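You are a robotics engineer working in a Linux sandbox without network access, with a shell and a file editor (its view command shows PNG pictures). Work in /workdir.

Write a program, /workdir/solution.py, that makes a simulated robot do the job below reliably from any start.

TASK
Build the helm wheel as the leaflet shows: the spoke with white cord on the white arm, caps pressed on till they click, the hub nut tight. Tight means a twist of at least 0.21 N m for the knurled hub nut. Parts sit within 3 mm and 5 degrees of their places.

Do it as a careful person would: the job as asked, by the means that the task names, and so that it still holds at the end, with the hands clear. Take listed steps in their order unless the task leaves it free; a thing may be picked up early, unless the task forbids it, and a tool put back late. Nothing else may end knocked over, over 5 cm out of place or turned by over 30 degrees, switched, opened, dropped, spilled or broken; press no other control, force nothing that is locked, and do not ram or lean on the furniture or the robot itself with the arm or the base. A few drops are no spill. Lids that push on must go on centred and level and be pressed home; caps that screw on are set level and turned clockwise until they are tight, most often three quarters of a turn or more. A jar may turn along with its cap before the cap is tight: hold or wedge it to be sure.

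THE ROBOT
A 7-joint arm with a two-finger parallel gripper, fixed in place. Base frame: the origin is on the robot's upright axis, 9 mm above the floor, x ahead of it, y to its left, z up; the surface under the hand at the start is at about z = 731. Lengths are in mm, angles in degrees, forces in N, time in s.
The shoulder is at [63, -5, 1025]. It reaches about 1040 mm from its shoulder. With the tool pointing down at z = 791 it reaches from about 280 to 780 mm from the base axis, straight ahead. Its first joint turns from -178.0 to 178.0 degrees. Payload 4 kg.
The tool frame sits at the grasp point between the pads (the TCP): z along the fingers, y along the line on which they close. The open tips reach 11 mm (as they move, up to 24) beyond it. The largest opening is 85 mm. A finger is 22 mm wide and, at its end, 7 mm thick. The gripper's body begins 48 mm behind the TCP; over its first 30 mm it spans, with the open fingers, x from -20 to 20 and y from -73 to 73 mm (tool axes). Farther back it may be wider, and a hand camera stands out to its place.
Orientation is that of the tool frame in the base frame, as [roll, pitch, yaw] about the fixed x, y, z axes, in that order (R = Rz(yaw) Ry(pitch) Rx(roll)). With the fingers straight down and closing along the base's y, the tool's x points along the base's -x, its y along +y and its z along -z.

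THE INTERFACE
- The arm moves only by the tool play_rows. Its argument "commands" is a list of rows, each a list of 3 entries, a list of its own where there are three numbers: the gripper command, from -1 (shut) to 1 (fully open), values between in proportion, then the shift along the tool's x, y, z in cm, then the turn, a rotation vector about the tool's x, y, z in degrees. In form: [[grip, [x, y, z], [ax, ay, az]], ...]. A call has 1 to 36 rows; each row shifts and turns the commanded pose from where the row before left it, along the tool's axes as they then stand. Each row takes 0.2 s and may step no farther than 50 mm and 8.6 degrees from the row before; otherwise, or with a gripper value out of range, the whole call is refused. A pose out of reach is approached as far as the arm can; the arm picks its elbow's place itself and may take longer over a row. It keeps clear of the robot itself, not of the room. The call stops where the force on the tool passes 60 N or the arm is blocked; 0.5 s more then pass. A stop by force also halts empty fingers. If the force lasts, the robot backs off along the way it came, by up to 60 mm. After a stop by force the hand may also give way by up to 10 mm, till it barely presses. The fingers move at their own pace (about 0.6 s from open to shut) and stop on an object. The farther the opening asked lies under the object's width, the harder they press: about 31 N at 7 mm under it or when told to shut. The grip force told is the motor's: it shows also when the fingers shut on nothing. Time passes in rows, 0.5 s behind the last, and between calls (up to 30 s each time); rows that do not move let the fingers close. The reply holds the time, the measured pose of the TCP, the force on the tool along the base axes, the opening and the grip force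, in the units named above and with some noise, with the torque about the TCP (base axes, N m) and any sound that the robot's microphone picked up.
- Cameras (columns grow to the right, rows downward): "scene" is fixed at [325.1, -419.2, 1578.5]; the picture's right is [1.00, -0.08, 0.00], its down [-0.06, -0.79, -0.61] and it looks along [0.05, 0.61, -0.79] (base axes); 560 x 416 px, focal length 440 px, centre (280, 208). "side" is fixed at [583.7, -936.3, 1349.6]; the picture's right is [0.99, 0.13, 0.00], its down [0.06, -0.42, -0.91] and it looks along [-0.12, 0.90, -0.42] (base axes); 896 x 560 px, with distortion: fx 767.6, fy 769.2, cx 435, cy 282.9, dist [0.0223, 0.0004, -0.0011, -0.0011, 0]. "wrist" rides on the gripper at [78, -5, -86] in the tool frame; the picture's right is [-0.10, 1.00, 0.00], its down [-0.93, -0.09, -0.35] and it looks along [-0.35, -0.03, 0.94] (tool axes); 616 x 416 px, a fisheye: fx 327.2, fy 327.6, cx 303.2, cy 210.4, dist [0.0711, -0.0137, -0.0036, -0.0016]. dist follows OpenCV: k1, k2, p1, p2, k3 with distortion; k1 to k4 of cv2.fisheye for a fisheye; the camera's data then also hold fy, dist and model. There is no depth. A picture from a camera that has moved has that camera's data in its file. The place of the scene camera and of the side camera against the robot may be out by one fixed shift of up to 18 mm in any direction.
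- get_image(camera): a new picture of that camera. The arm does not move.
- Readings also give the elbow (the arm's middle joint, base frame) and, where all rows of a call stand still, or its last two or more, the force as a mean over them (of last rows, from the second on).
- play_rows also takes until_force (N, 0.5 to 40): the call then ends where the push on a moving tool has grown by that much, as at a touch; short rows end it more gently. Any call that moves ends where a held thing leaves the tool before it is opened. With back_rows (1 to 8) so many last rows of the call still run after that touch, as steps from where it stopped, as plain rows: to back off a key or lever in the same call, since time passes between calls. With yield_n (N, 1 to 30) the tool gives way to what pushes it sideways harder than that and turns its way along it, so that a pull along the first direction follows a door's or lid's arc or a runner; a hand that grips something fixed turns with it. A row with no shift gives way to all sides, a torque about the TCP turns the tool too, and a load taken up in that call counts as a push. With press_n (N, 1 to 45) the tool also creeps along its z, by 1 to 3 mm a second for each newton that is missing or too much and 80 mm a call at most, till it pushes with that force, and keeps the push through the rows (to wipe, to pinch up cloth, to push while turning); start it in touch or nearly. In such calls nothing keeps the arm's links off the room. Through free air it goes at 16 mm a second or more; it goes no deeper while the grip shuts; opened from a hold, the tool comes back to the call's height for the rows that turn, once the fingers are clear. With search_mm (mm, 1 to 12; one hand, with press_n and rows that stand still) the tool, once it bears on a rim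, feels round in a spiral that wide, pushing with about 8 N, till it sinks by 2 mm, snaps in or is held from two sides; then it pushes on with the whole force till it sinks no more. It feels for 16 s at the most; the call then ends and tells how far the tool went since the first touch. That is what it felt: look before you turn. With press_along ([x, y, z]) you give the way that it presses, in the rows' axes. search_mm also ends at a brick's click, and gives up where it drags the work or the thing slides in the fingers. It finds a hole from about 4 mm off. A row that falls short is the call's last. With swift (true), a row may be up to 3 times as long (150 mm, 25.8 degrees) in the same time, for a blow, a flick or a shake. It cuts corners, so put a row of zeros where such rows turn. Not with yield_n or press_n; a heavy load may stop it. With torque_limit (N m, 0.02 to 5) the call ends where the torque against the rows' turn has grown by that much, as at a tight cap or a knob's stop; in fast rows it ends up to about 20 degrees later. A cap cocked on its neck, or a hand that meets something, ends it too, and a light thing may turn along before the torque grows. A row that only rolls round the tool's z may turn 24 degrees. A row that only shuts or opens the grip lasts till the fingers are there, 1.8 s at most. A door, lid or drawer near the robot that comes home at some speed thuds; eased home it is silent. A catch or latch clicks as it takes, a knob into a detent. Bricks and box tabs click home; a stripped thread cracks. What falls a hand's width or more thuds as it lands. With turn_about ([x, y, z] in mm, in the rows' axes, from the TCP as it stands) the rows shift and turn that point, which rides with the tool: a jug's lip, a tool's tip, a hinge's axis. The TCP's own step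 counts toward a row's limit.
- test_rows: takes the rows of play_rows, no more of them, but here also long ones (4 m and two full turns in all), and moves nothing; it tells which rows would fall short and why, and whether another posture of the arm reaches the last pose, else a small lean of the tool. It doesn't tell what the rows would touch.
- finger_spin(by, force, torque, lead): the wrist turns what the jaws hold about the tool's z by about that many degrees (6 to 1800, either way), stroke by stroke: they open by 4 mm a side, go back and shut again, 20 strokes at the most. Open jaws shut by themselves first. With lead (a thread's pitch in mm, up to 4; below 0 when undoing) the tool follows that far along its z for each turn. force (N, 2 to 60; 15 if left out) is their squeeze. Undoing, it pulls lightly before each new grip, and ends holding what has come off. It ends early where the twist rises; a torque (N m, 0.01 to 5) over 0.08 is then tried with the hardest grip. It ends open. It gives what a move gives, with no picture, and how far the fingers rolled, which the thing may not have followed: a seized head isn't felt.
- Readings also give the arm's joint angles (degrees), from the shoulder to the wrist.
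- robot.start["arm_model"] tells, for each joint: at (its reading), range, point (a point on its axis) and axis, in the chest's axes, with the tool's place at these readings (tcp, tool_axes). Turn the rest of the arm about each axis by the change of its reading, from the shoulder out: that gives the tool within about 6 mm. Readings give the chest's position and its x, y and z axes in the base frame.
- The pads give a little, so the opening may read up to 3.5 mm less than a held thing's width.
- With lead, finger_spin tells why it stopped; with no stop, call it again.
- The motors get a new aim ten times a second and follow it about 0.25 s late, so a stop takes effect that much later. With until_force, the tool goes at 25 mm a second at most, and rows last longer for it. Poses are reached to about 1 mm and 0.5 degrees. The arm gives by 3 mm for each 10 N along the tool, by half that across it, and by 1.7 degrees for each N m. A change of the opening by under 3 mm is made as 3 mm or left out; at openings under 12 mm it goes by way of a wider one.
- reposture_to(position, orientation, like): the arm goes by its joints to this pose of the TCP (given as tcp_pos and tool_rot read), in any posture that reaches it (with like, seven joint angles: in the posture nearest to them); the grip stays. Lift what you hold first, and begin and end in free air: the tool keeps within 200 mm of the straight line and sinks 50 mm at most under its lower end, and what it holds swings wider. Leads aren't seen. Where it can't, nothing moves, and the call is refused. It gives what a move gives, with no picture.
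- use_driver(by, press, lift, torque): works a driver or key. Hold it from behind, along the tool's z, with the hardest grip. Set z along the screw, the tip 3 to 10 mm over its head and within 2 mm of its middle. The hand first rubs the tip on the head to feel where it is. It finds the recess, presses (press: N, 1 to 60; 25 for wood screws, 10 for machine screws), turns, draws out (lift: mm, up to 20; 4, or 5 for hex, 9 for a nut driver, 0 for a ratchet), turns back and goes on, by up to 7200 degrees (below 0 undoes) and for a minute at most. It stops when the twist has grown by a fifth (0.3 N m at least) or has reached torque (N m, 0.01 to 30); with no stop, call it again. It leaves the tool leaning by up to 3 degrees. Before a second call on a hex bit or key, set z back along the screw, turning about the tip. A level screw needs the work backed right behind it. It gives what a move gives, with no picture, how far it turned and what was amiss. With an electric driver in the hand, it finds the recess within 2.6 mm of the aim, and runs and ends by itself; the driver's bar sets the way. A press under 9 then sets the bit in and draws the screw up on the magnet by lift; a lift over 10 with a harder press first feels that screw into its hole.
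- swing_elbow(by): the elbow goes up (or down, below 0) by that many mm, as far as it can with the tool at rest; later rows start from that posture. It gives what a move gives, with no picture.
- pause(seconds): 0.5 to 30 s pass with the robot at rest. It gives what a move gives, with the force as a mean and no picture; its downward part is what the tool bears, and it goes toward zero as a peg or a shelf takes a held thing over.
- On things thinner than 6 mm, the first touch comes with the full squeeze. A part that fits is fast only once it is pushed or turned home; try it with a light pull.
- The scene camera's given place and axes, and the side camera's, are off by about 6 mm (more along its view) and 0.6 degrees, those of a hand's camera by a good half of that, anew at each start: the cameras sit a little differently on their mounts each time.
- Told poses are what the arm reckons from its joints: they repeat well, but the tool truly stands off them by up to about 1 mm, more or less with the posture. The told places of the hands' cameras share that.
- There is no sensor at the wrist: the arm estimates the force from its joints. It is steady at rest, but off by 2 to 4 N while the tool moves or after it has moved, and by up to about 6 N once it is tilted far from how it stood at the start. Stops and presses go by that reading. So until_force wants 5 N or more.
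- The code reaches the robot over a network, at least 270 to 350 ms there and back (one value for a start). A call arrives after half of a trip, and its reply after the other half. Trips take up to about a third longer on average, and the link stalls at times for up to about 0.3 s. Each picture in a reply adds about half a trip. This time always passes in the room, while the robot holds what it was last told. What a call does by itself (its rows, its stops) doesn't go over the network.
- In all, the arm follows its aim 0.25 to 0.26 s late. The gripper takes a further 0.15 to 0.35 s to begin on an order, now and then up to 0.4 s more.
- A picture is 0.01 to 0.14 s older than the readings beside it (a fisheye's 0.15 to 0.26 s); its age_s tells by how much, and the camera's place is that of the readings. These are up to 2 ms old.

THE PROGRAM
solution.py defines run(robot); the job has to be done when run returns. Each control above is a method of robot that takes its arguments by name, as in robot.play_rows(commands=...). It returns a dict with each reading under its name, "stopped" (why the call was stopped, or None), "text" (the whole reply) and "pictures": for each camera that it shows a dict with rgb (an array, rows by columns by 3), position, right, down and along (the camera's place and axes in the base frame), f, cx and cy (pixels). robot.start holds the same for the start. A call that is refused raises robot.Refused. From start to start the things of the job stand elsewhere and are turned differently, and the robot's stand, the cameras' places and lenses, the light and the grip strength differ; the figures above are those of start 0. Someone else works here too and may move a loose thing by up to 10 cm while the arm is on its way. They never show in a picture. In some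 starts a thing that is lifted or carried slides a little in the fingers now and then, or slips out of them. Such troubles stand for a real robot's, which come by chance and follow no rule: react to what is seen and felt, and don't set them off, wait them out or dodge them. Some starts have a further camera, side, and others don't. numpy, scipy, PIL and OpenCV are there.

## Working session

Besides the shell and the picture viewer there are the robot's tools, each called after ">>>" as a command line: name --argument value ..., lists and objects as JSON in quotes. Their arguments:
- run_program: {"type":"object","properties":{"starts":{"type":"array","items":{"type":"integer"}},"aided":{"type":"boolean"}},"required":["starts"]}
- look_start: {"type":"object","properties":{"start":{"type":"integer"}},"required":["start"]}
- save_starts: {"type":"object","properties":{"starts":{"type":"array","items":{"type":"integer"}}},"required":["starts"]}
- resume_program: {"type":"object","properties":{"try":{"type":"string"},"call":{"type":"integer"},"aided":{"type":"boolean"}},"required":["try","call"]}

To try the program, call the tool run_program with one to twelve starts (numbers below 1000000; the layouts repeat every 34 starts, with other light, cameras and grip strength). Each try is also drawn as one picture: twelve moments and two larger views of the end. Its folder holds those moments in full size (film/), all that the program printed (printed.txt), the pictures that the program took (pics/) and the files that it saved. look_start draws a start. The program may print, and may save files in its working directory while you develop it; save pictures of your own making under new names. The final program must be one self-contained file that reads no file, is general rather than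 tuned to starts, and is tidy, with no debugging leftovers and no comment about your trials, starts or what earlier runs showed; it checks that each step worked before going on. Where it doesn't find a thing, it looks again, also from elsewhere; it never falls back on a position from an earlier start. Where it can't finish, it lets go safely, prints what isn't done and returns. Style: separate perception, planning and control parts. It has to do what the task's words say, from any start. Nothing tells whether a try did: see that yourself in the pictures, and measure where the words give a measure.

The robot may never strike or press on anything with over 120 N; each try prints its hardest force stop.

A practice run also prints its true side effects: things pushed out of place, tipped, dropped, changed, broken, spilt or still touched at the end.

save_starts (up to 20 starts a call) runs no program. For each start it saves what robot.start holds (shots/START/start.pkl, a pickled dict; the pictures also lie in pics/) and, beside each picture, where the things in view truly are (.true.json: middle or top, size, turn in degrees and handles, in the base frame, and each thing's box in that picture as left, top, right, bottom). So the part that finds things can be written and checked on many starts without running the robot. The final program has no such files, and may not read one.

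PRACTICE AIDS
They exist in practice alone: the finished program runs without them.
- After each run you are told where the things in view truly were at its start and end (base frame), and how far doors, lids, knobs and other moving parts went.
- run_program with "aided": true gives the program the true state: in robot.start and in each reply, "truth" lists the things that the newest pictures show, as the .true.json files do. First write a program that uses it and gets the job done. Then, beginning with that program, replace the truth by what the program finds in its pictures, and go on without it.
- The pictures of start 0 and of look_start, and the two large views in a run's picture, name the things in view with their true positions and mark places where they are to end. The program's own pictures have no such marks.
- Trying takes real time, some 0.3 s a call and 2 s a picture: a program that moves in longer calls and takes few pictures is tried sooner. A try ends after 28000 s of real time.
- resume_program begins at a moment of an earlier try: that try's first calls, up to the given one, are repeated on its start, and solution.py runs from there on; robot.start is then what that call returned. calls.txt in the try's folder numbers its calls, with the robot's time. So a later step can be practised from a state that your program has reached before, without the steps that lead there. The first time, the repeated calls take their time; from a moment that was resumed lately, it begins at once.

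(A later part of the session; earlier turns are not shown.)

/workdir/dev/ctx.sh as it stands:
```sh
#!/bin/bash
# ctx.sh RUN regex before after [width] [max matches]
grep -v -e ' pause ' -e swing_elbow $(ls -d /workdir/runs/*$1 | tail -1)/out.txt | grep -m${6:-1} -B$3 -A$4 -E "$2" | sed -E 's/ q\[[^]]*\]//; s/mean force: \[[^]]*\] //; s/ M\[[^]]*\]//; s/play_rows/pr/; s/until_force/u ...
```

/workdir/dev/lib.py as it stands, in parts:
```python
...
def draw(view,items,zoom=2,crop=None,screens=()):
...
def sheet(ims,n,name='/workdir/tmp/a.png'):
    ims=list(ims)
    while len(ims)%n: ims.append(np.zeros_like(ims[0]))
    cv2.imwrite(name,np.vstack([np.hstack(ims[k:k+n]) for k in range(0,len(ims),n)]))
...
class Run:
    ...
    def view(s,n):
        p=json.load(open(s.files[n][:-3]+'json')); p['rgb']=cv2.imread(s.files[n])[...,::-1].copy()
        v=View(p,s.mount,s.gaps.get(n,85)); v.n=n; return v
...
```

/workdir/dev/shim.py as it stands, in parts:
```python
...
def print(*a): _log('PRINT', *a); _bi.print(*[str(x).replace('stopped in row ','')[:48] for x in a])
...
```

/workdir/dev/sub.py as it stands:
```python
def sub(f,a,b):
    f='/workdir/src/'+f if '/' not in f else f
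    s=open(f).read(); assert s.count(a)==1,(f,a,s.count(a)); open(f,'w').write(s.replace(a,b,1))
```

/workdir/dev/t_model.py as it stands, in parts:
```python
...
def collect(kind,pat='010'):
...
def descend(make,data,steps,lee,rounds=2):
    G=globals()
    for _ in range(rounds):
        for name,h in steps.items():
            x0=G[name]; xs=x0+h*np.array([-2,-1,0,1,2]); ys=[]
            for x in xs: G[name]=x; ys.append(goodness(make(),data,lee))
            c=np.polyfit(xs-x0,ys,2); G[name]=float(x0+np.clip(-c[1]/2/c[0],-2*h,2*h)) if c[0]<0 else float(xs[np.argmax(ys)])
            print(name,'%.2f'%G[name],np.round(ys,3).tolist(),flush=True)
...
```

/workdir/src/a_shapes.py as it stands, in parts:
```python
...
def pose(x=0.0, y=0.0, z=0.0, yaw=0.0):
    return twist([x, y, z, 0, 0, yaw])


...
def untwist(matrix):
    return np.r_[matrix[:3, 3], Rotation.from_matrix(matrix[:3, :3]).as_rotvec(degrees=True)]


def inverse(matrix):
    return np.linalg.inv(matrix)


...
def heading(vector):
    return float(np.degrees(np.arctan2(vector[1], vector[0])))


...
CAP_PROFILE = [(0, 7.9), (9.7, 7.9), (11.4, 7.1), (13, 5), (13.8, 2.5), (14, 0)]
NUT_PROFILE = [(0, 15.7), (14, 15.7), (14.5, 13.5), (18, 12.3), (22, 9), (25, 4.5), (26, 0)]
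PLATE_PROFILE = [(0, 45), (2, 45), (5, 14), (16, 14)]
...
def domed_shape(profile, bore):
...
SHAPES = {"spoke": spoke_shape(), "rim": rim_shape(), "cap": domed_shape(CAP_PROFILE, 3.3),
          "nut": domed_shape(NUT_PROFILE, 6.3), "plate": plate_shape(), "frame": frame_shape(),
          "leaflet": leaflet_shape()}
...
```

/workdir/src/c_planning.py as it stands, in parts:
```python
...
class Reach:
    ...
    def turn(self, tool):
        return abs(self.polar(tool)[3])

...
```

View /workdir/tmp/a.png

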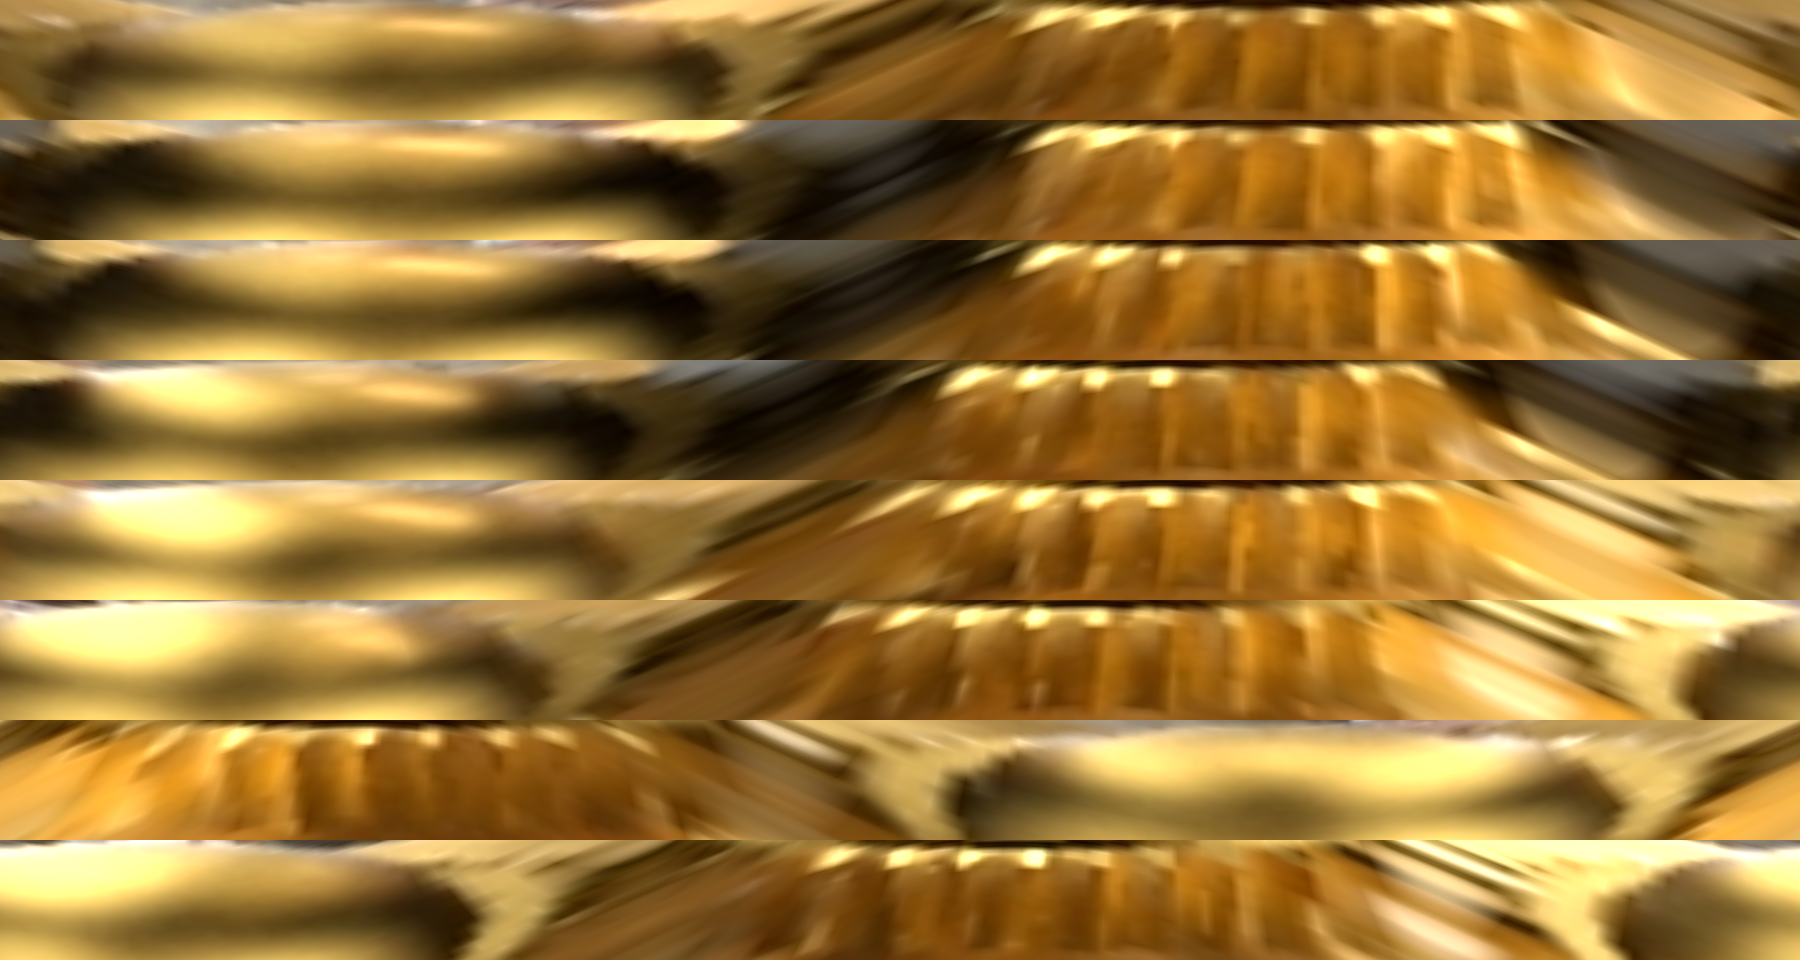

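```bash
cd /workdir
grep -E '== (press_cap|seat cap)|until_force=(40|10)|NO CLICK' runs/010_start4/out.txt | sed -n '/seat cap/,$p' | sed -E 's/ q\[[^]]*\]//; s/ M\[[^]]*\]//; s/stopped in row ([0-9]+).*(heard: \w+).*/row \1 \2/; s/stopped in row ([0-9]+).*/row \1/' | cut -c1-200 | head -26; dev/ctx.sh 010_start4 'NO CLICK' 14 0
cat > tmp/t.py <<'EOF'
__name__='x'
exec(open('/workdir/dev/t_model.py').read())
ims=[]
for k,z in(('nut',4),('cap',6)):
  data=collect(k) if k=='cap' else None
  if k=='nut':
    data=[]
    for run in('010_start0','010_start9','010_start21'):
        R=Run(run); 
        for r in [r for r in R.fits if r['shape']=='nut' and len(r['pics'])==1][-4:-2]: data.append(['x',R.view(r['pics'][0]),r['guess'] if 0 else r['place']])
  for e in data[::1 if k=='nut' else 13][:6]: ims.append(draw(e[1],[(SHAPES[k],e[2],(255,255,0))],zoom=z*.75,crop=(320,320)))
sheet(ims,6)
EOF
python3 tmp/t.py
```

```text
== seat cap 3 (996s)
#442 play_rows until_force=10 n=6 g=0 d=[0.0 0.0 14.0] | t899.2 [334.7 356.9 801.5] [-179.8 -0.4 64.5] F[-1.7 0.4 8.5] gap15.5 gf21.8 
== press_cap cap 3 (1036s)
#455 play_rows until_force=40 n=21 g=0 d=[0.1 1.7 31.0] | t920.6 [334.6 355.3 810.6] [-179.9 -0.1 52.5] F[-0.8 0.3 1.3] gap0.0 gf12.7 heard: snap row 19
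== seat cap 2 (1076s)
#476 play_rows until_force=10 n=6 g=0 d=[0.0 0.0 14.0] | t958.1 [266.9 455.5 800.6] [180.0 0.4 33.8] F[-1.6 0.1 0.7] gap15.5 gf21.6 row 6
== press_cap cap 2 (1112s)
#489 play_rows until_force=40 n=21 g=0 d=[-1.1 -0.4 31.0] | t980.3 [266.6 455.6 810.7] [179.7 -0.4 65.8] F[-1.6 -0.8 3.8] gap0.0 gf12.9 heard: snap row 20
== seat cap 4 (1160s)
#512 play_rows until_force=10 n=6 g=0 d=[0.0 0.0 14.0] | t1026.4 [454.8 362.7 801.0] [-179.7 0.2 93.8] F[-1.2 0.6 0.1] gap15.5 gf22.0 row 6
== press_cap cap 4 (1197s)
#527 play_rows until_force=40 n=21 g=0 d=[-1.0 0.6 31.0] | t1051.8 [454.0 362.0 810.7] [-179.8 -0.2 42.6] F[-3.3 -1.5 4.9] gap0.0 gf12.2 heard: snap row 21
== seat cap 5 (1245s)
#546 play_rows until_force=10 n=6 g=0 d=[0.0 0.0 14.0] | t1090.3 [508.0 471.9 801.8] [-180.0 0.2 153.8] F[-3.6 -2.5 8.5] gap15.5 gf21.2 
== press_cap cap 5 (1284s)
#562 play_rows until_force=40 n=21 g=0 d=[1.2 0.3 31.0] | t1119.8 [509.0 472.2 812.0] [179.9 -0.2 46.4] F[-3.1 0.1 3.8] gap0.0 gf11.9 row 21
   DBG NO CLICK
== seat cap 1 (1341s)
#585 play_rows until_force=10 n=6 g=0 d=[0.0 0.0 14.0] | t1174.1 [318.1 565.5 801.2] [179.9 0.0 -26.0] F[-1.1 -0.2 1.8] gap15.5 gf22.2 row 6
== press_cap cap 1 (1393s)
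#601 play_rows until_force=40 n=21 g=0 d=[-0.8 -0.4 31.0] | t1202.3 [320.2 563.7 810.7] [179.8 -0.3 64.8] F[-5.7 -13.7 35.8] gap0.0 gf12.0 heard: snap 
== seat cap 6 (1444s)
#620 play_rows until_force=10 n=6 g=0 d=[0.1 0.0 14.0] | t1240.6 [440.6 574.5 799.6] [179.9 0.2 -86.5] F[-1.3 -3.2 5.5] gap16.1 gf22.3 
== press_cap cap 6 (1482s)
#636 play_rows until_force=40 n=21 g=0 d=[-1.0 -0.4 31.0] | t1271.1 [440.8 571.8 810.5] [-179.9 -0.2 56.1] F[-8.2 -11.8 32.0] gap0.0 gf12.2 heard: snap 
#657 play_rows until_force=10 n=16 g=0 d=[-0.1 -0.1 38.0] | t1314.8 [385.9 461.5 802.0] [-179.9 0.3 63.5] F[-1.4 -2.0 4.6] gap30.1 gf22.0 
== advance list (1284s)
== press_cap cap 5 (1284s)
#553 pr n=27 g=0 d=[0.1 1.1 10.8] | t1104.8 [508.7 472.0 835.5] [179.5 0.0 46.4] F[-1.1 -0.9 0.9] gap0.0 gf17.8 
#554 pr n=1 g=0 d=[0.0 0.0 0.0] | t1105.9 [508.6 471.9 835.5] [179.5 0.0 46.5] F[-1.0 -0.8 0.8] gap0.0 gf18.2 
#555 pr n=2 g=0 d=[0.0 0.0 19.0] | t1107.1 [508.8 471.7 815.9] [179.5 0.0 46.5] F[-1.8 0.2 0.8] gap0.0 gf17.5 
#557 pr n=1 g=0 d=[-0.4 -0.1 0.0] | t1109.5 [508.7 471.8 815.9] [179.5 0.0 46.5] F[-1.9 -0.1 0.7] gap0.0 gf18.0 
#559 pr n=1 g=0 d=[-0.4 -0.1 0.0] | t1112.0 [508.7 471.8 815.9] [179.5 0.0 46.5] F[-1.8 0.0 0.6] gap0.0 gf17.8 
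#561 pr n=1 g=0 d=[-0.4 -0.1 0.0] | t1114.5 [507.7 470.6 816.2] [179.5 -0.1 46.5] F[-1.8 1.1 1.2] gap0.0 gf17.3 
#562 pr uf=40 n=21 g=0 d=[1.2 0.3 31.0] | t1119.8 [509.0 472.2 812.0] [179.9 -0.2 46.4] F[-3.1 0.1 3.8] gap0.0 gf11.9 stopped in row 21: the force on the tool changed by as much as was asked
#563 pr n=2 g=0 d=[-0.9 0.0 -29.0] | t1121.1 [507.0 470.4 839.9] [179.8 0.3 46.4] F[-0.1 -1.1 0.1] gap0.0 gf17.8 
#565 PIC 86
== sits_on cap 5 list (1327s)
   fit cap pic 86 q 0.76 n 85 [-0.7  -0.71 -0.28 -0.   -0.   -0.  ] 0.0s
   -> True
   DBG NO CLICK
```

View /workdir/tmp/a.png

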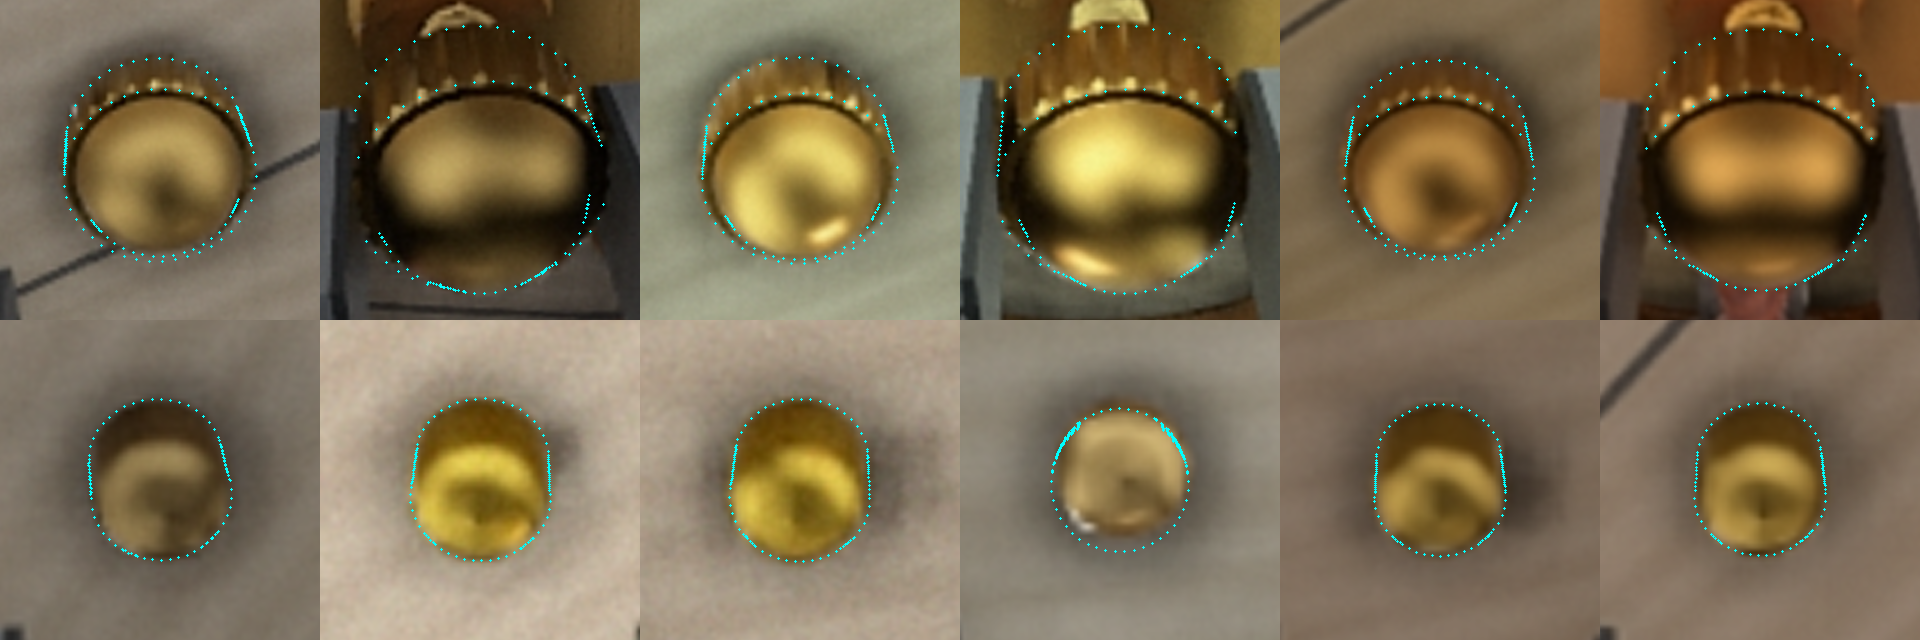

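```bash
cd /workdir && python3 dev/t_held.py 010 spoke | sed 's/  */ /g; s/\[ /[/g' | awk '{print}' | cut -c1-110; python3 dev/t_held.py 010 cap | sed 's/  */ /g; s/\[ /[/g' | awk '{printf "%s:%s%s(%s) ", $1,$8,$9,$13}'
```

```text
0 e 1 u pic 29 ok [0.5 -0.4 -0.2] kept 0.79 0.3 slid 0.79 [-0. 0. 1.1] W 0.96
0 4 1 u pic 32 ok [0.4 0. 0.2] kept 0.89 0.2 slid 0.89 [0.5 0.4 -0.8] W 0.93
0 5 1 u pic 35 ok [0.8 -0.2 -0.1] kept 0.86 0.5 slid 0.91 [0. -0.1 0.4] W 0.88
0 3 1 u pic 38 ok [0.5 -0.7 -0.1] kept 0.86 0.2 slid 0.90 [0.8 0. -1.5] W 0.94
0 1 1 u pic 47 ok [0.2 0.5 0.4] kept 0.88 0.6 slid 0.89 [0.3 -0.4 -0.1] W 0.87
0 2 1 u pic 56 ok [-0.1 -0.1 0.1] kept 0.79 -2.0 slid 0.77 [-1.6 -0.2 -2.5] W 0.87
1 e 1 u pic 29 ok [-0.4 0.4 -0. ] kept 0.75 -1.9 slid 0.76 [-0.3 1.6 0.4] W 0.96
1 2 1 u pic 32 ok [0.6 0.5 0.2] kept 0.86 0.9 slid 0.84 [0.9 0.2 -0.2] W 0.90
1 1 1 u pic 35 ok [0.4 0.1 0. ] kept 0.90 0.8 slid 0.91 [1. 0.2 -0.9] W 0.85
1 4 1 u pic 44 ok [0.7 0.4 0. ] kept 0.83 0.0 slid 0.85 [0.4 0.6 -0.8] W 0.94
1 5 1 u pic 47 MISS [0.5 0.5 0.1] kept 0.81 1.4 slid 0.93 [0.7 -1. 1.5] W 0.86
1 5 2 p pic 48 ok [0.8 0.6 -0.5] kept 0.77 1.3 slid 0.90 [0.6 -1.3 1.2] W 0.85
1 3 1 u pic 62 ok [1.2 0.1 0.1] kept 0.91 0.8 slid 0.92 [0.9 0.4 -0.7] W 0.89
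14 e 1 u pic 24 ok [0.6 -0.3 -0.1] kept 0.84 0.8 slid 0.88 [0.9 -0.3 -1.6] W 0.95
14 1 1 u pic 27 ok [0.5 0.5 0.3] kept 0.89 0.5 slid 0.91 [-0.3 -0.8 0.7] W 0.90
14 5 1 u pic 30 ok [1.2 0.3 -0.2] kept 0.91 0.5 slid 0.92 [0.6 0.1 -0.2] W 0.90
14 4 1 u pic 33 ok [0.8 -0.5 -0.1] kept 0.92 0.1 slid 0.88 [1. -0. -1.5] W 0.93
14 2 1 u pic 36 ok [0.6 -0.3 0. ] kept 0.91 0.6 slid 0.93 [1.2 0.1 -1.1] W 0.92
14 3 1 u pic 39 ok [-0.2 0.1 0.3] kept 0.83 -1.0 slid 0.94 [-0.7 1.5 0.5] W 0.90
21 e 1 u pic 29 ok [0.6 0.8 0.4] kept 0.79 2.1 slid 0.86 [2.7 -0.9 -2.7] W 0.95
21 4 1 u pic 32 ok [-0.1 0. 0.1] kept 0.86 0.5 slid 0.86 [0.8 0.7 -0.1] W 0.91
21 1 1 u pic 35 ok [0.6 -0.1 -0.1] kept 0.83 0.4 slid 0.84 [0.5 0.5 -0.7] W 0.89
21 5 1 u pic 43 ok [0.7 -0.3 -0.2] kept 0.84 0.1 slid 0.81 [0.2 0.6 -0.5] W 0.89
21 2 1 u pic 46 ok [0.7 0.5 -0.1] kept 0.81 -0.2 slid 0.84 [-0.1 0.3 0. ] W 0.93
21 3 1 u pic 49 ok [0.3 0.1 -0. ] kept 0.74 -5.1 slid 0.85 [0.5 1.3 -1.5] W 0.84
22 e 1 u pic 24 ok [0.1 -0.5 -0.7] kept 0.80 0.2 slid 0.74 [-0.3 0.6 0.7] W 0.97
22 4 1 u pic 27 ok [0.9 0.2 0.1] kept 0.94 0.2 slid 0.92 [0.5 0.5 -0.7] W 0.95
22 5 1 u pic 30 ok [1. -0.2 -0. ] kept 0.87 0.4 slid 0.88 [0.5 0.1 -0.3] W 0.91
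22 3 1 u pic 33 ok [0.6 -0.2 -0.2] kept 0.89 0.6 slid 0.87 [1.3 0.6 -0.9] W 0.93
22 2 1 u pic 36 ok [-0.2 -0.5 0. ] kept 0.93 -0.1 slid 0.94 [-0.3 -0.3 0.4] W 0.92
22 1 1 u pic 39 ok [1. -0.1 0.1] kept 0.84 0.5 slid 0.86 [0.7 0.3 -1.1] W 0.89
3 e 1 u pic 34 ok [-0. -0.3 0.2] kept 0.75 -0.9 slid 0.79 [-1. -0. 1.] W 0.88
3 5 1 u pic 37 ok [0.2 -0.3 -0.1] kept 0.89 -0.3 slid 0.89 [-1. -0.4 0.4] W 0.82
3 4 1 u pic 40 ok [0.3 0. -0.3] kept 0.89 -0.9 slid 0.91 [-0.9 0.3 0.7] W 0.89
3 3 1 u pic 43 ok [-0.1 -0.1 -0. ] kept 0.89 -0.5 slid 0.84 [-0.5 0.6 0.4] W 0.91
3 1 1 u pic 46 ok [-0.2 0.3 -0.1] kept 0.85 -0.1 slid 0.85 [-0.2 0. 0.5] W 0.82
3 2 1 u pic 49 ok [-0.5 0.4 -0. ] kept 0.80 -0.5 slid 0.89 [-0.9 -0.1 1.7] W 0.89
4 e 1 u pic 29 ok [0.2 -0.7 -0.2] kept 0.80 0.2 slid 0.80 [0.6 0.7 -0.4] W 0.96
4 2 1 u pic 32 ok [0.1 0.5 0. ] kept 0.92 0.6 slid 0.91 [0.7 0.1 -0.1] W 0.90
4 1 1 u pic 35 ok [0.1 0.2 0. ] kept 0.93 0.9 slid 0.92 [1.1 0.2 -0.4] W 0.91
4 3 1 u pic 38 ok [0.5 0.4 0. ] kept 0.92 0.1 slid 0.91 [-0. -0.3 0.4] W 0.94
4 4 1 u pic 41 ok [0.5 0.1 -0. ] kept 0.87 0.4 slid 0.88 [0.5 0.1 0. ] W 0.95
4 5 1 u pic 49 ok [-0.5 0.7 0.1] kept 0.83 0.1 slid 0.90 [-0.4 -0.9 0.8] W 0.91
9 e 1 u pic 35 ok [0. 0.1 -0.3] kept 0.72 -2.0 slid 0.76 [0.1 2.2 -0.3] W 0.91
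9 1 1 u pic 38 ok [0.1 0.2 0.4] kept 0.89 -0.3 slid 0.91 [0.2 0.7 -0.8] W 0.85
9 2 1 u pic 41 ok [0.5 0.7 -0. ] kept 0.90 -0.2 slid 0.92 [0.2 0.6 -0.5] W 0.92
9 4 1 u pic 44 ok [-0.3 -0.1 -0.1] kept 0.86 -0.2 slid 0.83 [-0.5 1. 0.9] W 0.94
9 3 1 u pic 47 ok [-0.1 0.1 0.2] kept 0.86 -0.2 slid 0.86 [-0.3 0.3 0.4] W 0.89
9 5 1 u pic 50 ok [0.1 0.3 -0.4] kept 0.84 -1.3 slid 0.82 [-0.7 0.8 -1.2] W 0.87
0:[-0.20.2(-0.0) 0:[-0.6-0.1(0.97) 0:[-0.3-0.1(0.3) 0:[0.3-0.8(0.4) 0:[-0.10.6(0.4) 0:[0.2-0.1(0.6) 1:[-0.3-0.1(-0.2) 1:[2.2-0.7(-0.4) 1:[-0.50.1(-1.1) 1:[-0.60.6(0.89) 1:[-0.4-0.4(-0.5) 14:[-0.5-0.1(0.3) 14:[-0.40.3(0.5) 14:[-0.8-0.9(0.3) 14:[0.10.4(0.92) 14:[0.3-0.4(0.4) 14:[0.30.1(1.7) 21:[0.70.3(0.6) 21:[-0.0.1(0.3) 21:[-0.4-0.2(0.8) 21:[1.9-0.6(0.8) 21:[1.40.1(0.5) 21:[-0.0.(0.6) 22:[-0.3-0.(0.3) 22:[-0.10.5(0.97) 22:[-0.50.2(0.4) 22:[0.10.6(0.3) 22:[0.60.5(0.6) 22:[0.30.(0.7) 3:[0.5-0.3(-0.2) 3:[0.7-0.1(0.90) 4:[0.1-0.(-0.1) 4:[-0.2-0.1(0.2) 4:[-0.20.1(0.2) 4:[-0.10.3(0.97) 4:[-0.1-0.6(0.97) 4:[-0.2-0.4(0.3) 9:[-0.91.(-0.7) 9:[-0.2-0.3(-0.9) 9:[-0.40.3(-0.2) 9:[-0.10.2(-0.7) 9:[0.1-0.3(0.1) 9:[0.7-0.4(-0.6) 
```

```bash
cd /workdir && cat > tmp/t.py <<'EOF'
__name__='x'
exec(open('/workdir/dev/t_model.py').read())
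data=[]
for d in glob.glob('runs/010*'):
    R=Run(d[5:]); last={}
    for r in R.fits:
        if r['shape']=='nut' and len(r['pics'])==1 and r['q']>.7: last.setdefault(r['pics'][0],r)
    data+=[['x',R.view(p),r['guess']@pose(*untwist(inverse(r['guess'])@r['place'])[:2])] for p,r in last.items()]
print(len(data)); NR,NH,ND,NT,NB=15.5,14,13.3,12,.5
def make():
    a=np.radians([0,20,40,60,75,90])
    return domed_shape([(NB,NR),(NH,NR)]+[(NH+.3+NT*np.sin(t),ND*np.cos(t)) for t in a],6.3)
descend(make,data,dict(NR=.2,NH=.4,ND=.3,NT=.6,NB=.3),(2,1,.3,0,0,0),3)
EOF
python3 tmp/t.py
```

```text
18
NR 15.51 [0.564, 0.583, 0.596, 0.593, 0.562]
NH 13.52 [0.599, 0.605, 0.597, 0.573, 0.544]
ND 13.44 [0.524, 0.574, 0.605, 0.597, 0.574]
NT 12.08 [0.557, 0.598, 0.607, 0.589, 0.574]
NB 0.55 [0.607, 0.606, 0.607, 0.607, 0.607]
NR 15.66 [0.559, 0.585, 0.607, 0.615, 0.597]
NH 13.17 [0.608, 0.614, 0.614, 0.593, 0.575]
ND 13.60 [0.56, 0.591, 0.615, 0.611, 0.595]
NT 12.11 [0.573, 0.612, 0.614, 0.594, 0.586]
NB -0.05 [0.616, 0.614, 0.614, 0.614, 0.612]
NR 15.71 [0.569, 0.595, 0.616, 0.618, 0.583]
NH 13.12 [0.593, 0.61, 0.62, 0.609, 0.584]
ND 13.60 [0.586, 0.605, 0.62, 0.606, 0.586]
NT 12.02 [0.59, 0.618, 0.62, 0.604, 0.585]
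NB -0.08 [0.618, 0.618, 0.622, 0.617, 0.619]
```

```bash
cd /workdir && python3 - <<'EOF'
exec(open('dev/sub.py').read())
sub('a_shapes.py','NUT_PROFILE = [(0, 15.7), (14, 15.7), (14.5, 13.5), (18, 12.3), (22, 9), (25, 4.5), (26, 0)]','NUT_PROFILE = [(0, 15.7), (13.1, 15.7), (13.4, 13.6), (17.5, 12.8), (21.1, 10.4), (23.8, 6.8), (25.4, 0)]')
EOF
cat > tmp/t.py <<'EOF'
exec(open('/workdir/dev/lib.py').read())
R=Run('010_start1'); ims=[]; seen=set()
for b in R.benches:
    for p in b['loose']:
        key=tuple(p['place'][:2,3].round(-1))
        if p['kind']=='cap' and p['place'][2,2]<.9 and key not in seen:
            seen.add(key); print(b['pic'],key,p['score'],heading(p['place'][:2,2]),[(t['centre'],t['tilt'],t['yaw'],t['size']) for t in R.truth[b['pic']] if t['name']=='pin cap' and np.linalg.norm(np.array(t['centre'][:2])-key)<25])
            for n in range(b['pic']-3,b['pic']+2):
                v=R.view(n); z=7 if n<=b['pic'] else 5
                im=draw(v,[(SHAPES['cap'],p['place'],(255,255,0))],zoom=z,crop=(300,300)); ims.append(im)
sheet(ims,5)
EOF
python3 tmp/t.py
```

```text
72 (np.float64(330.0), np.float64(480.0)) 0.4898519814014435 -121.0237423511682 []
117 (np.float64(510.0), np.float64(410.0)) 0.8447238308693662 -132.45945753585204 [([508.0, 406.0, 746.0], 90, 140.0, [16.0, 16.0, 14.0])]
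137 (np.float64(560.0), np.float64(370.0)) 0.6448284378790767 -158.63412137191148 [([552.0, 365.0, 745.0], 127, 123.0, [16.0, 16.0, 14.0])]
142 (np.float64(530.0), np.float64(350.0)) 0.564111231538036 137.1878780027428 [([529.0, 349.0, 745.0], 127, 82.0, [16.0, 16.0, 14.0])]Traceback (most recent call last):
  File "/workdir/tmp/t.py", line 7, in <module>
    seen.add(key); print(b['pic'],key,p['score'],heading(p['place'][:2,2]),[(t['centre'],t['tilt'],t['yaw'],t['size']) for t in R.truth[b['pic']] if t['name']=='pin cap' and np.linalg.norm(np.array(t['centre'][:2])-key)<25])
                                                                                                                                ~~~~~~~^^^^^^^^^^
KeyError: 147
```

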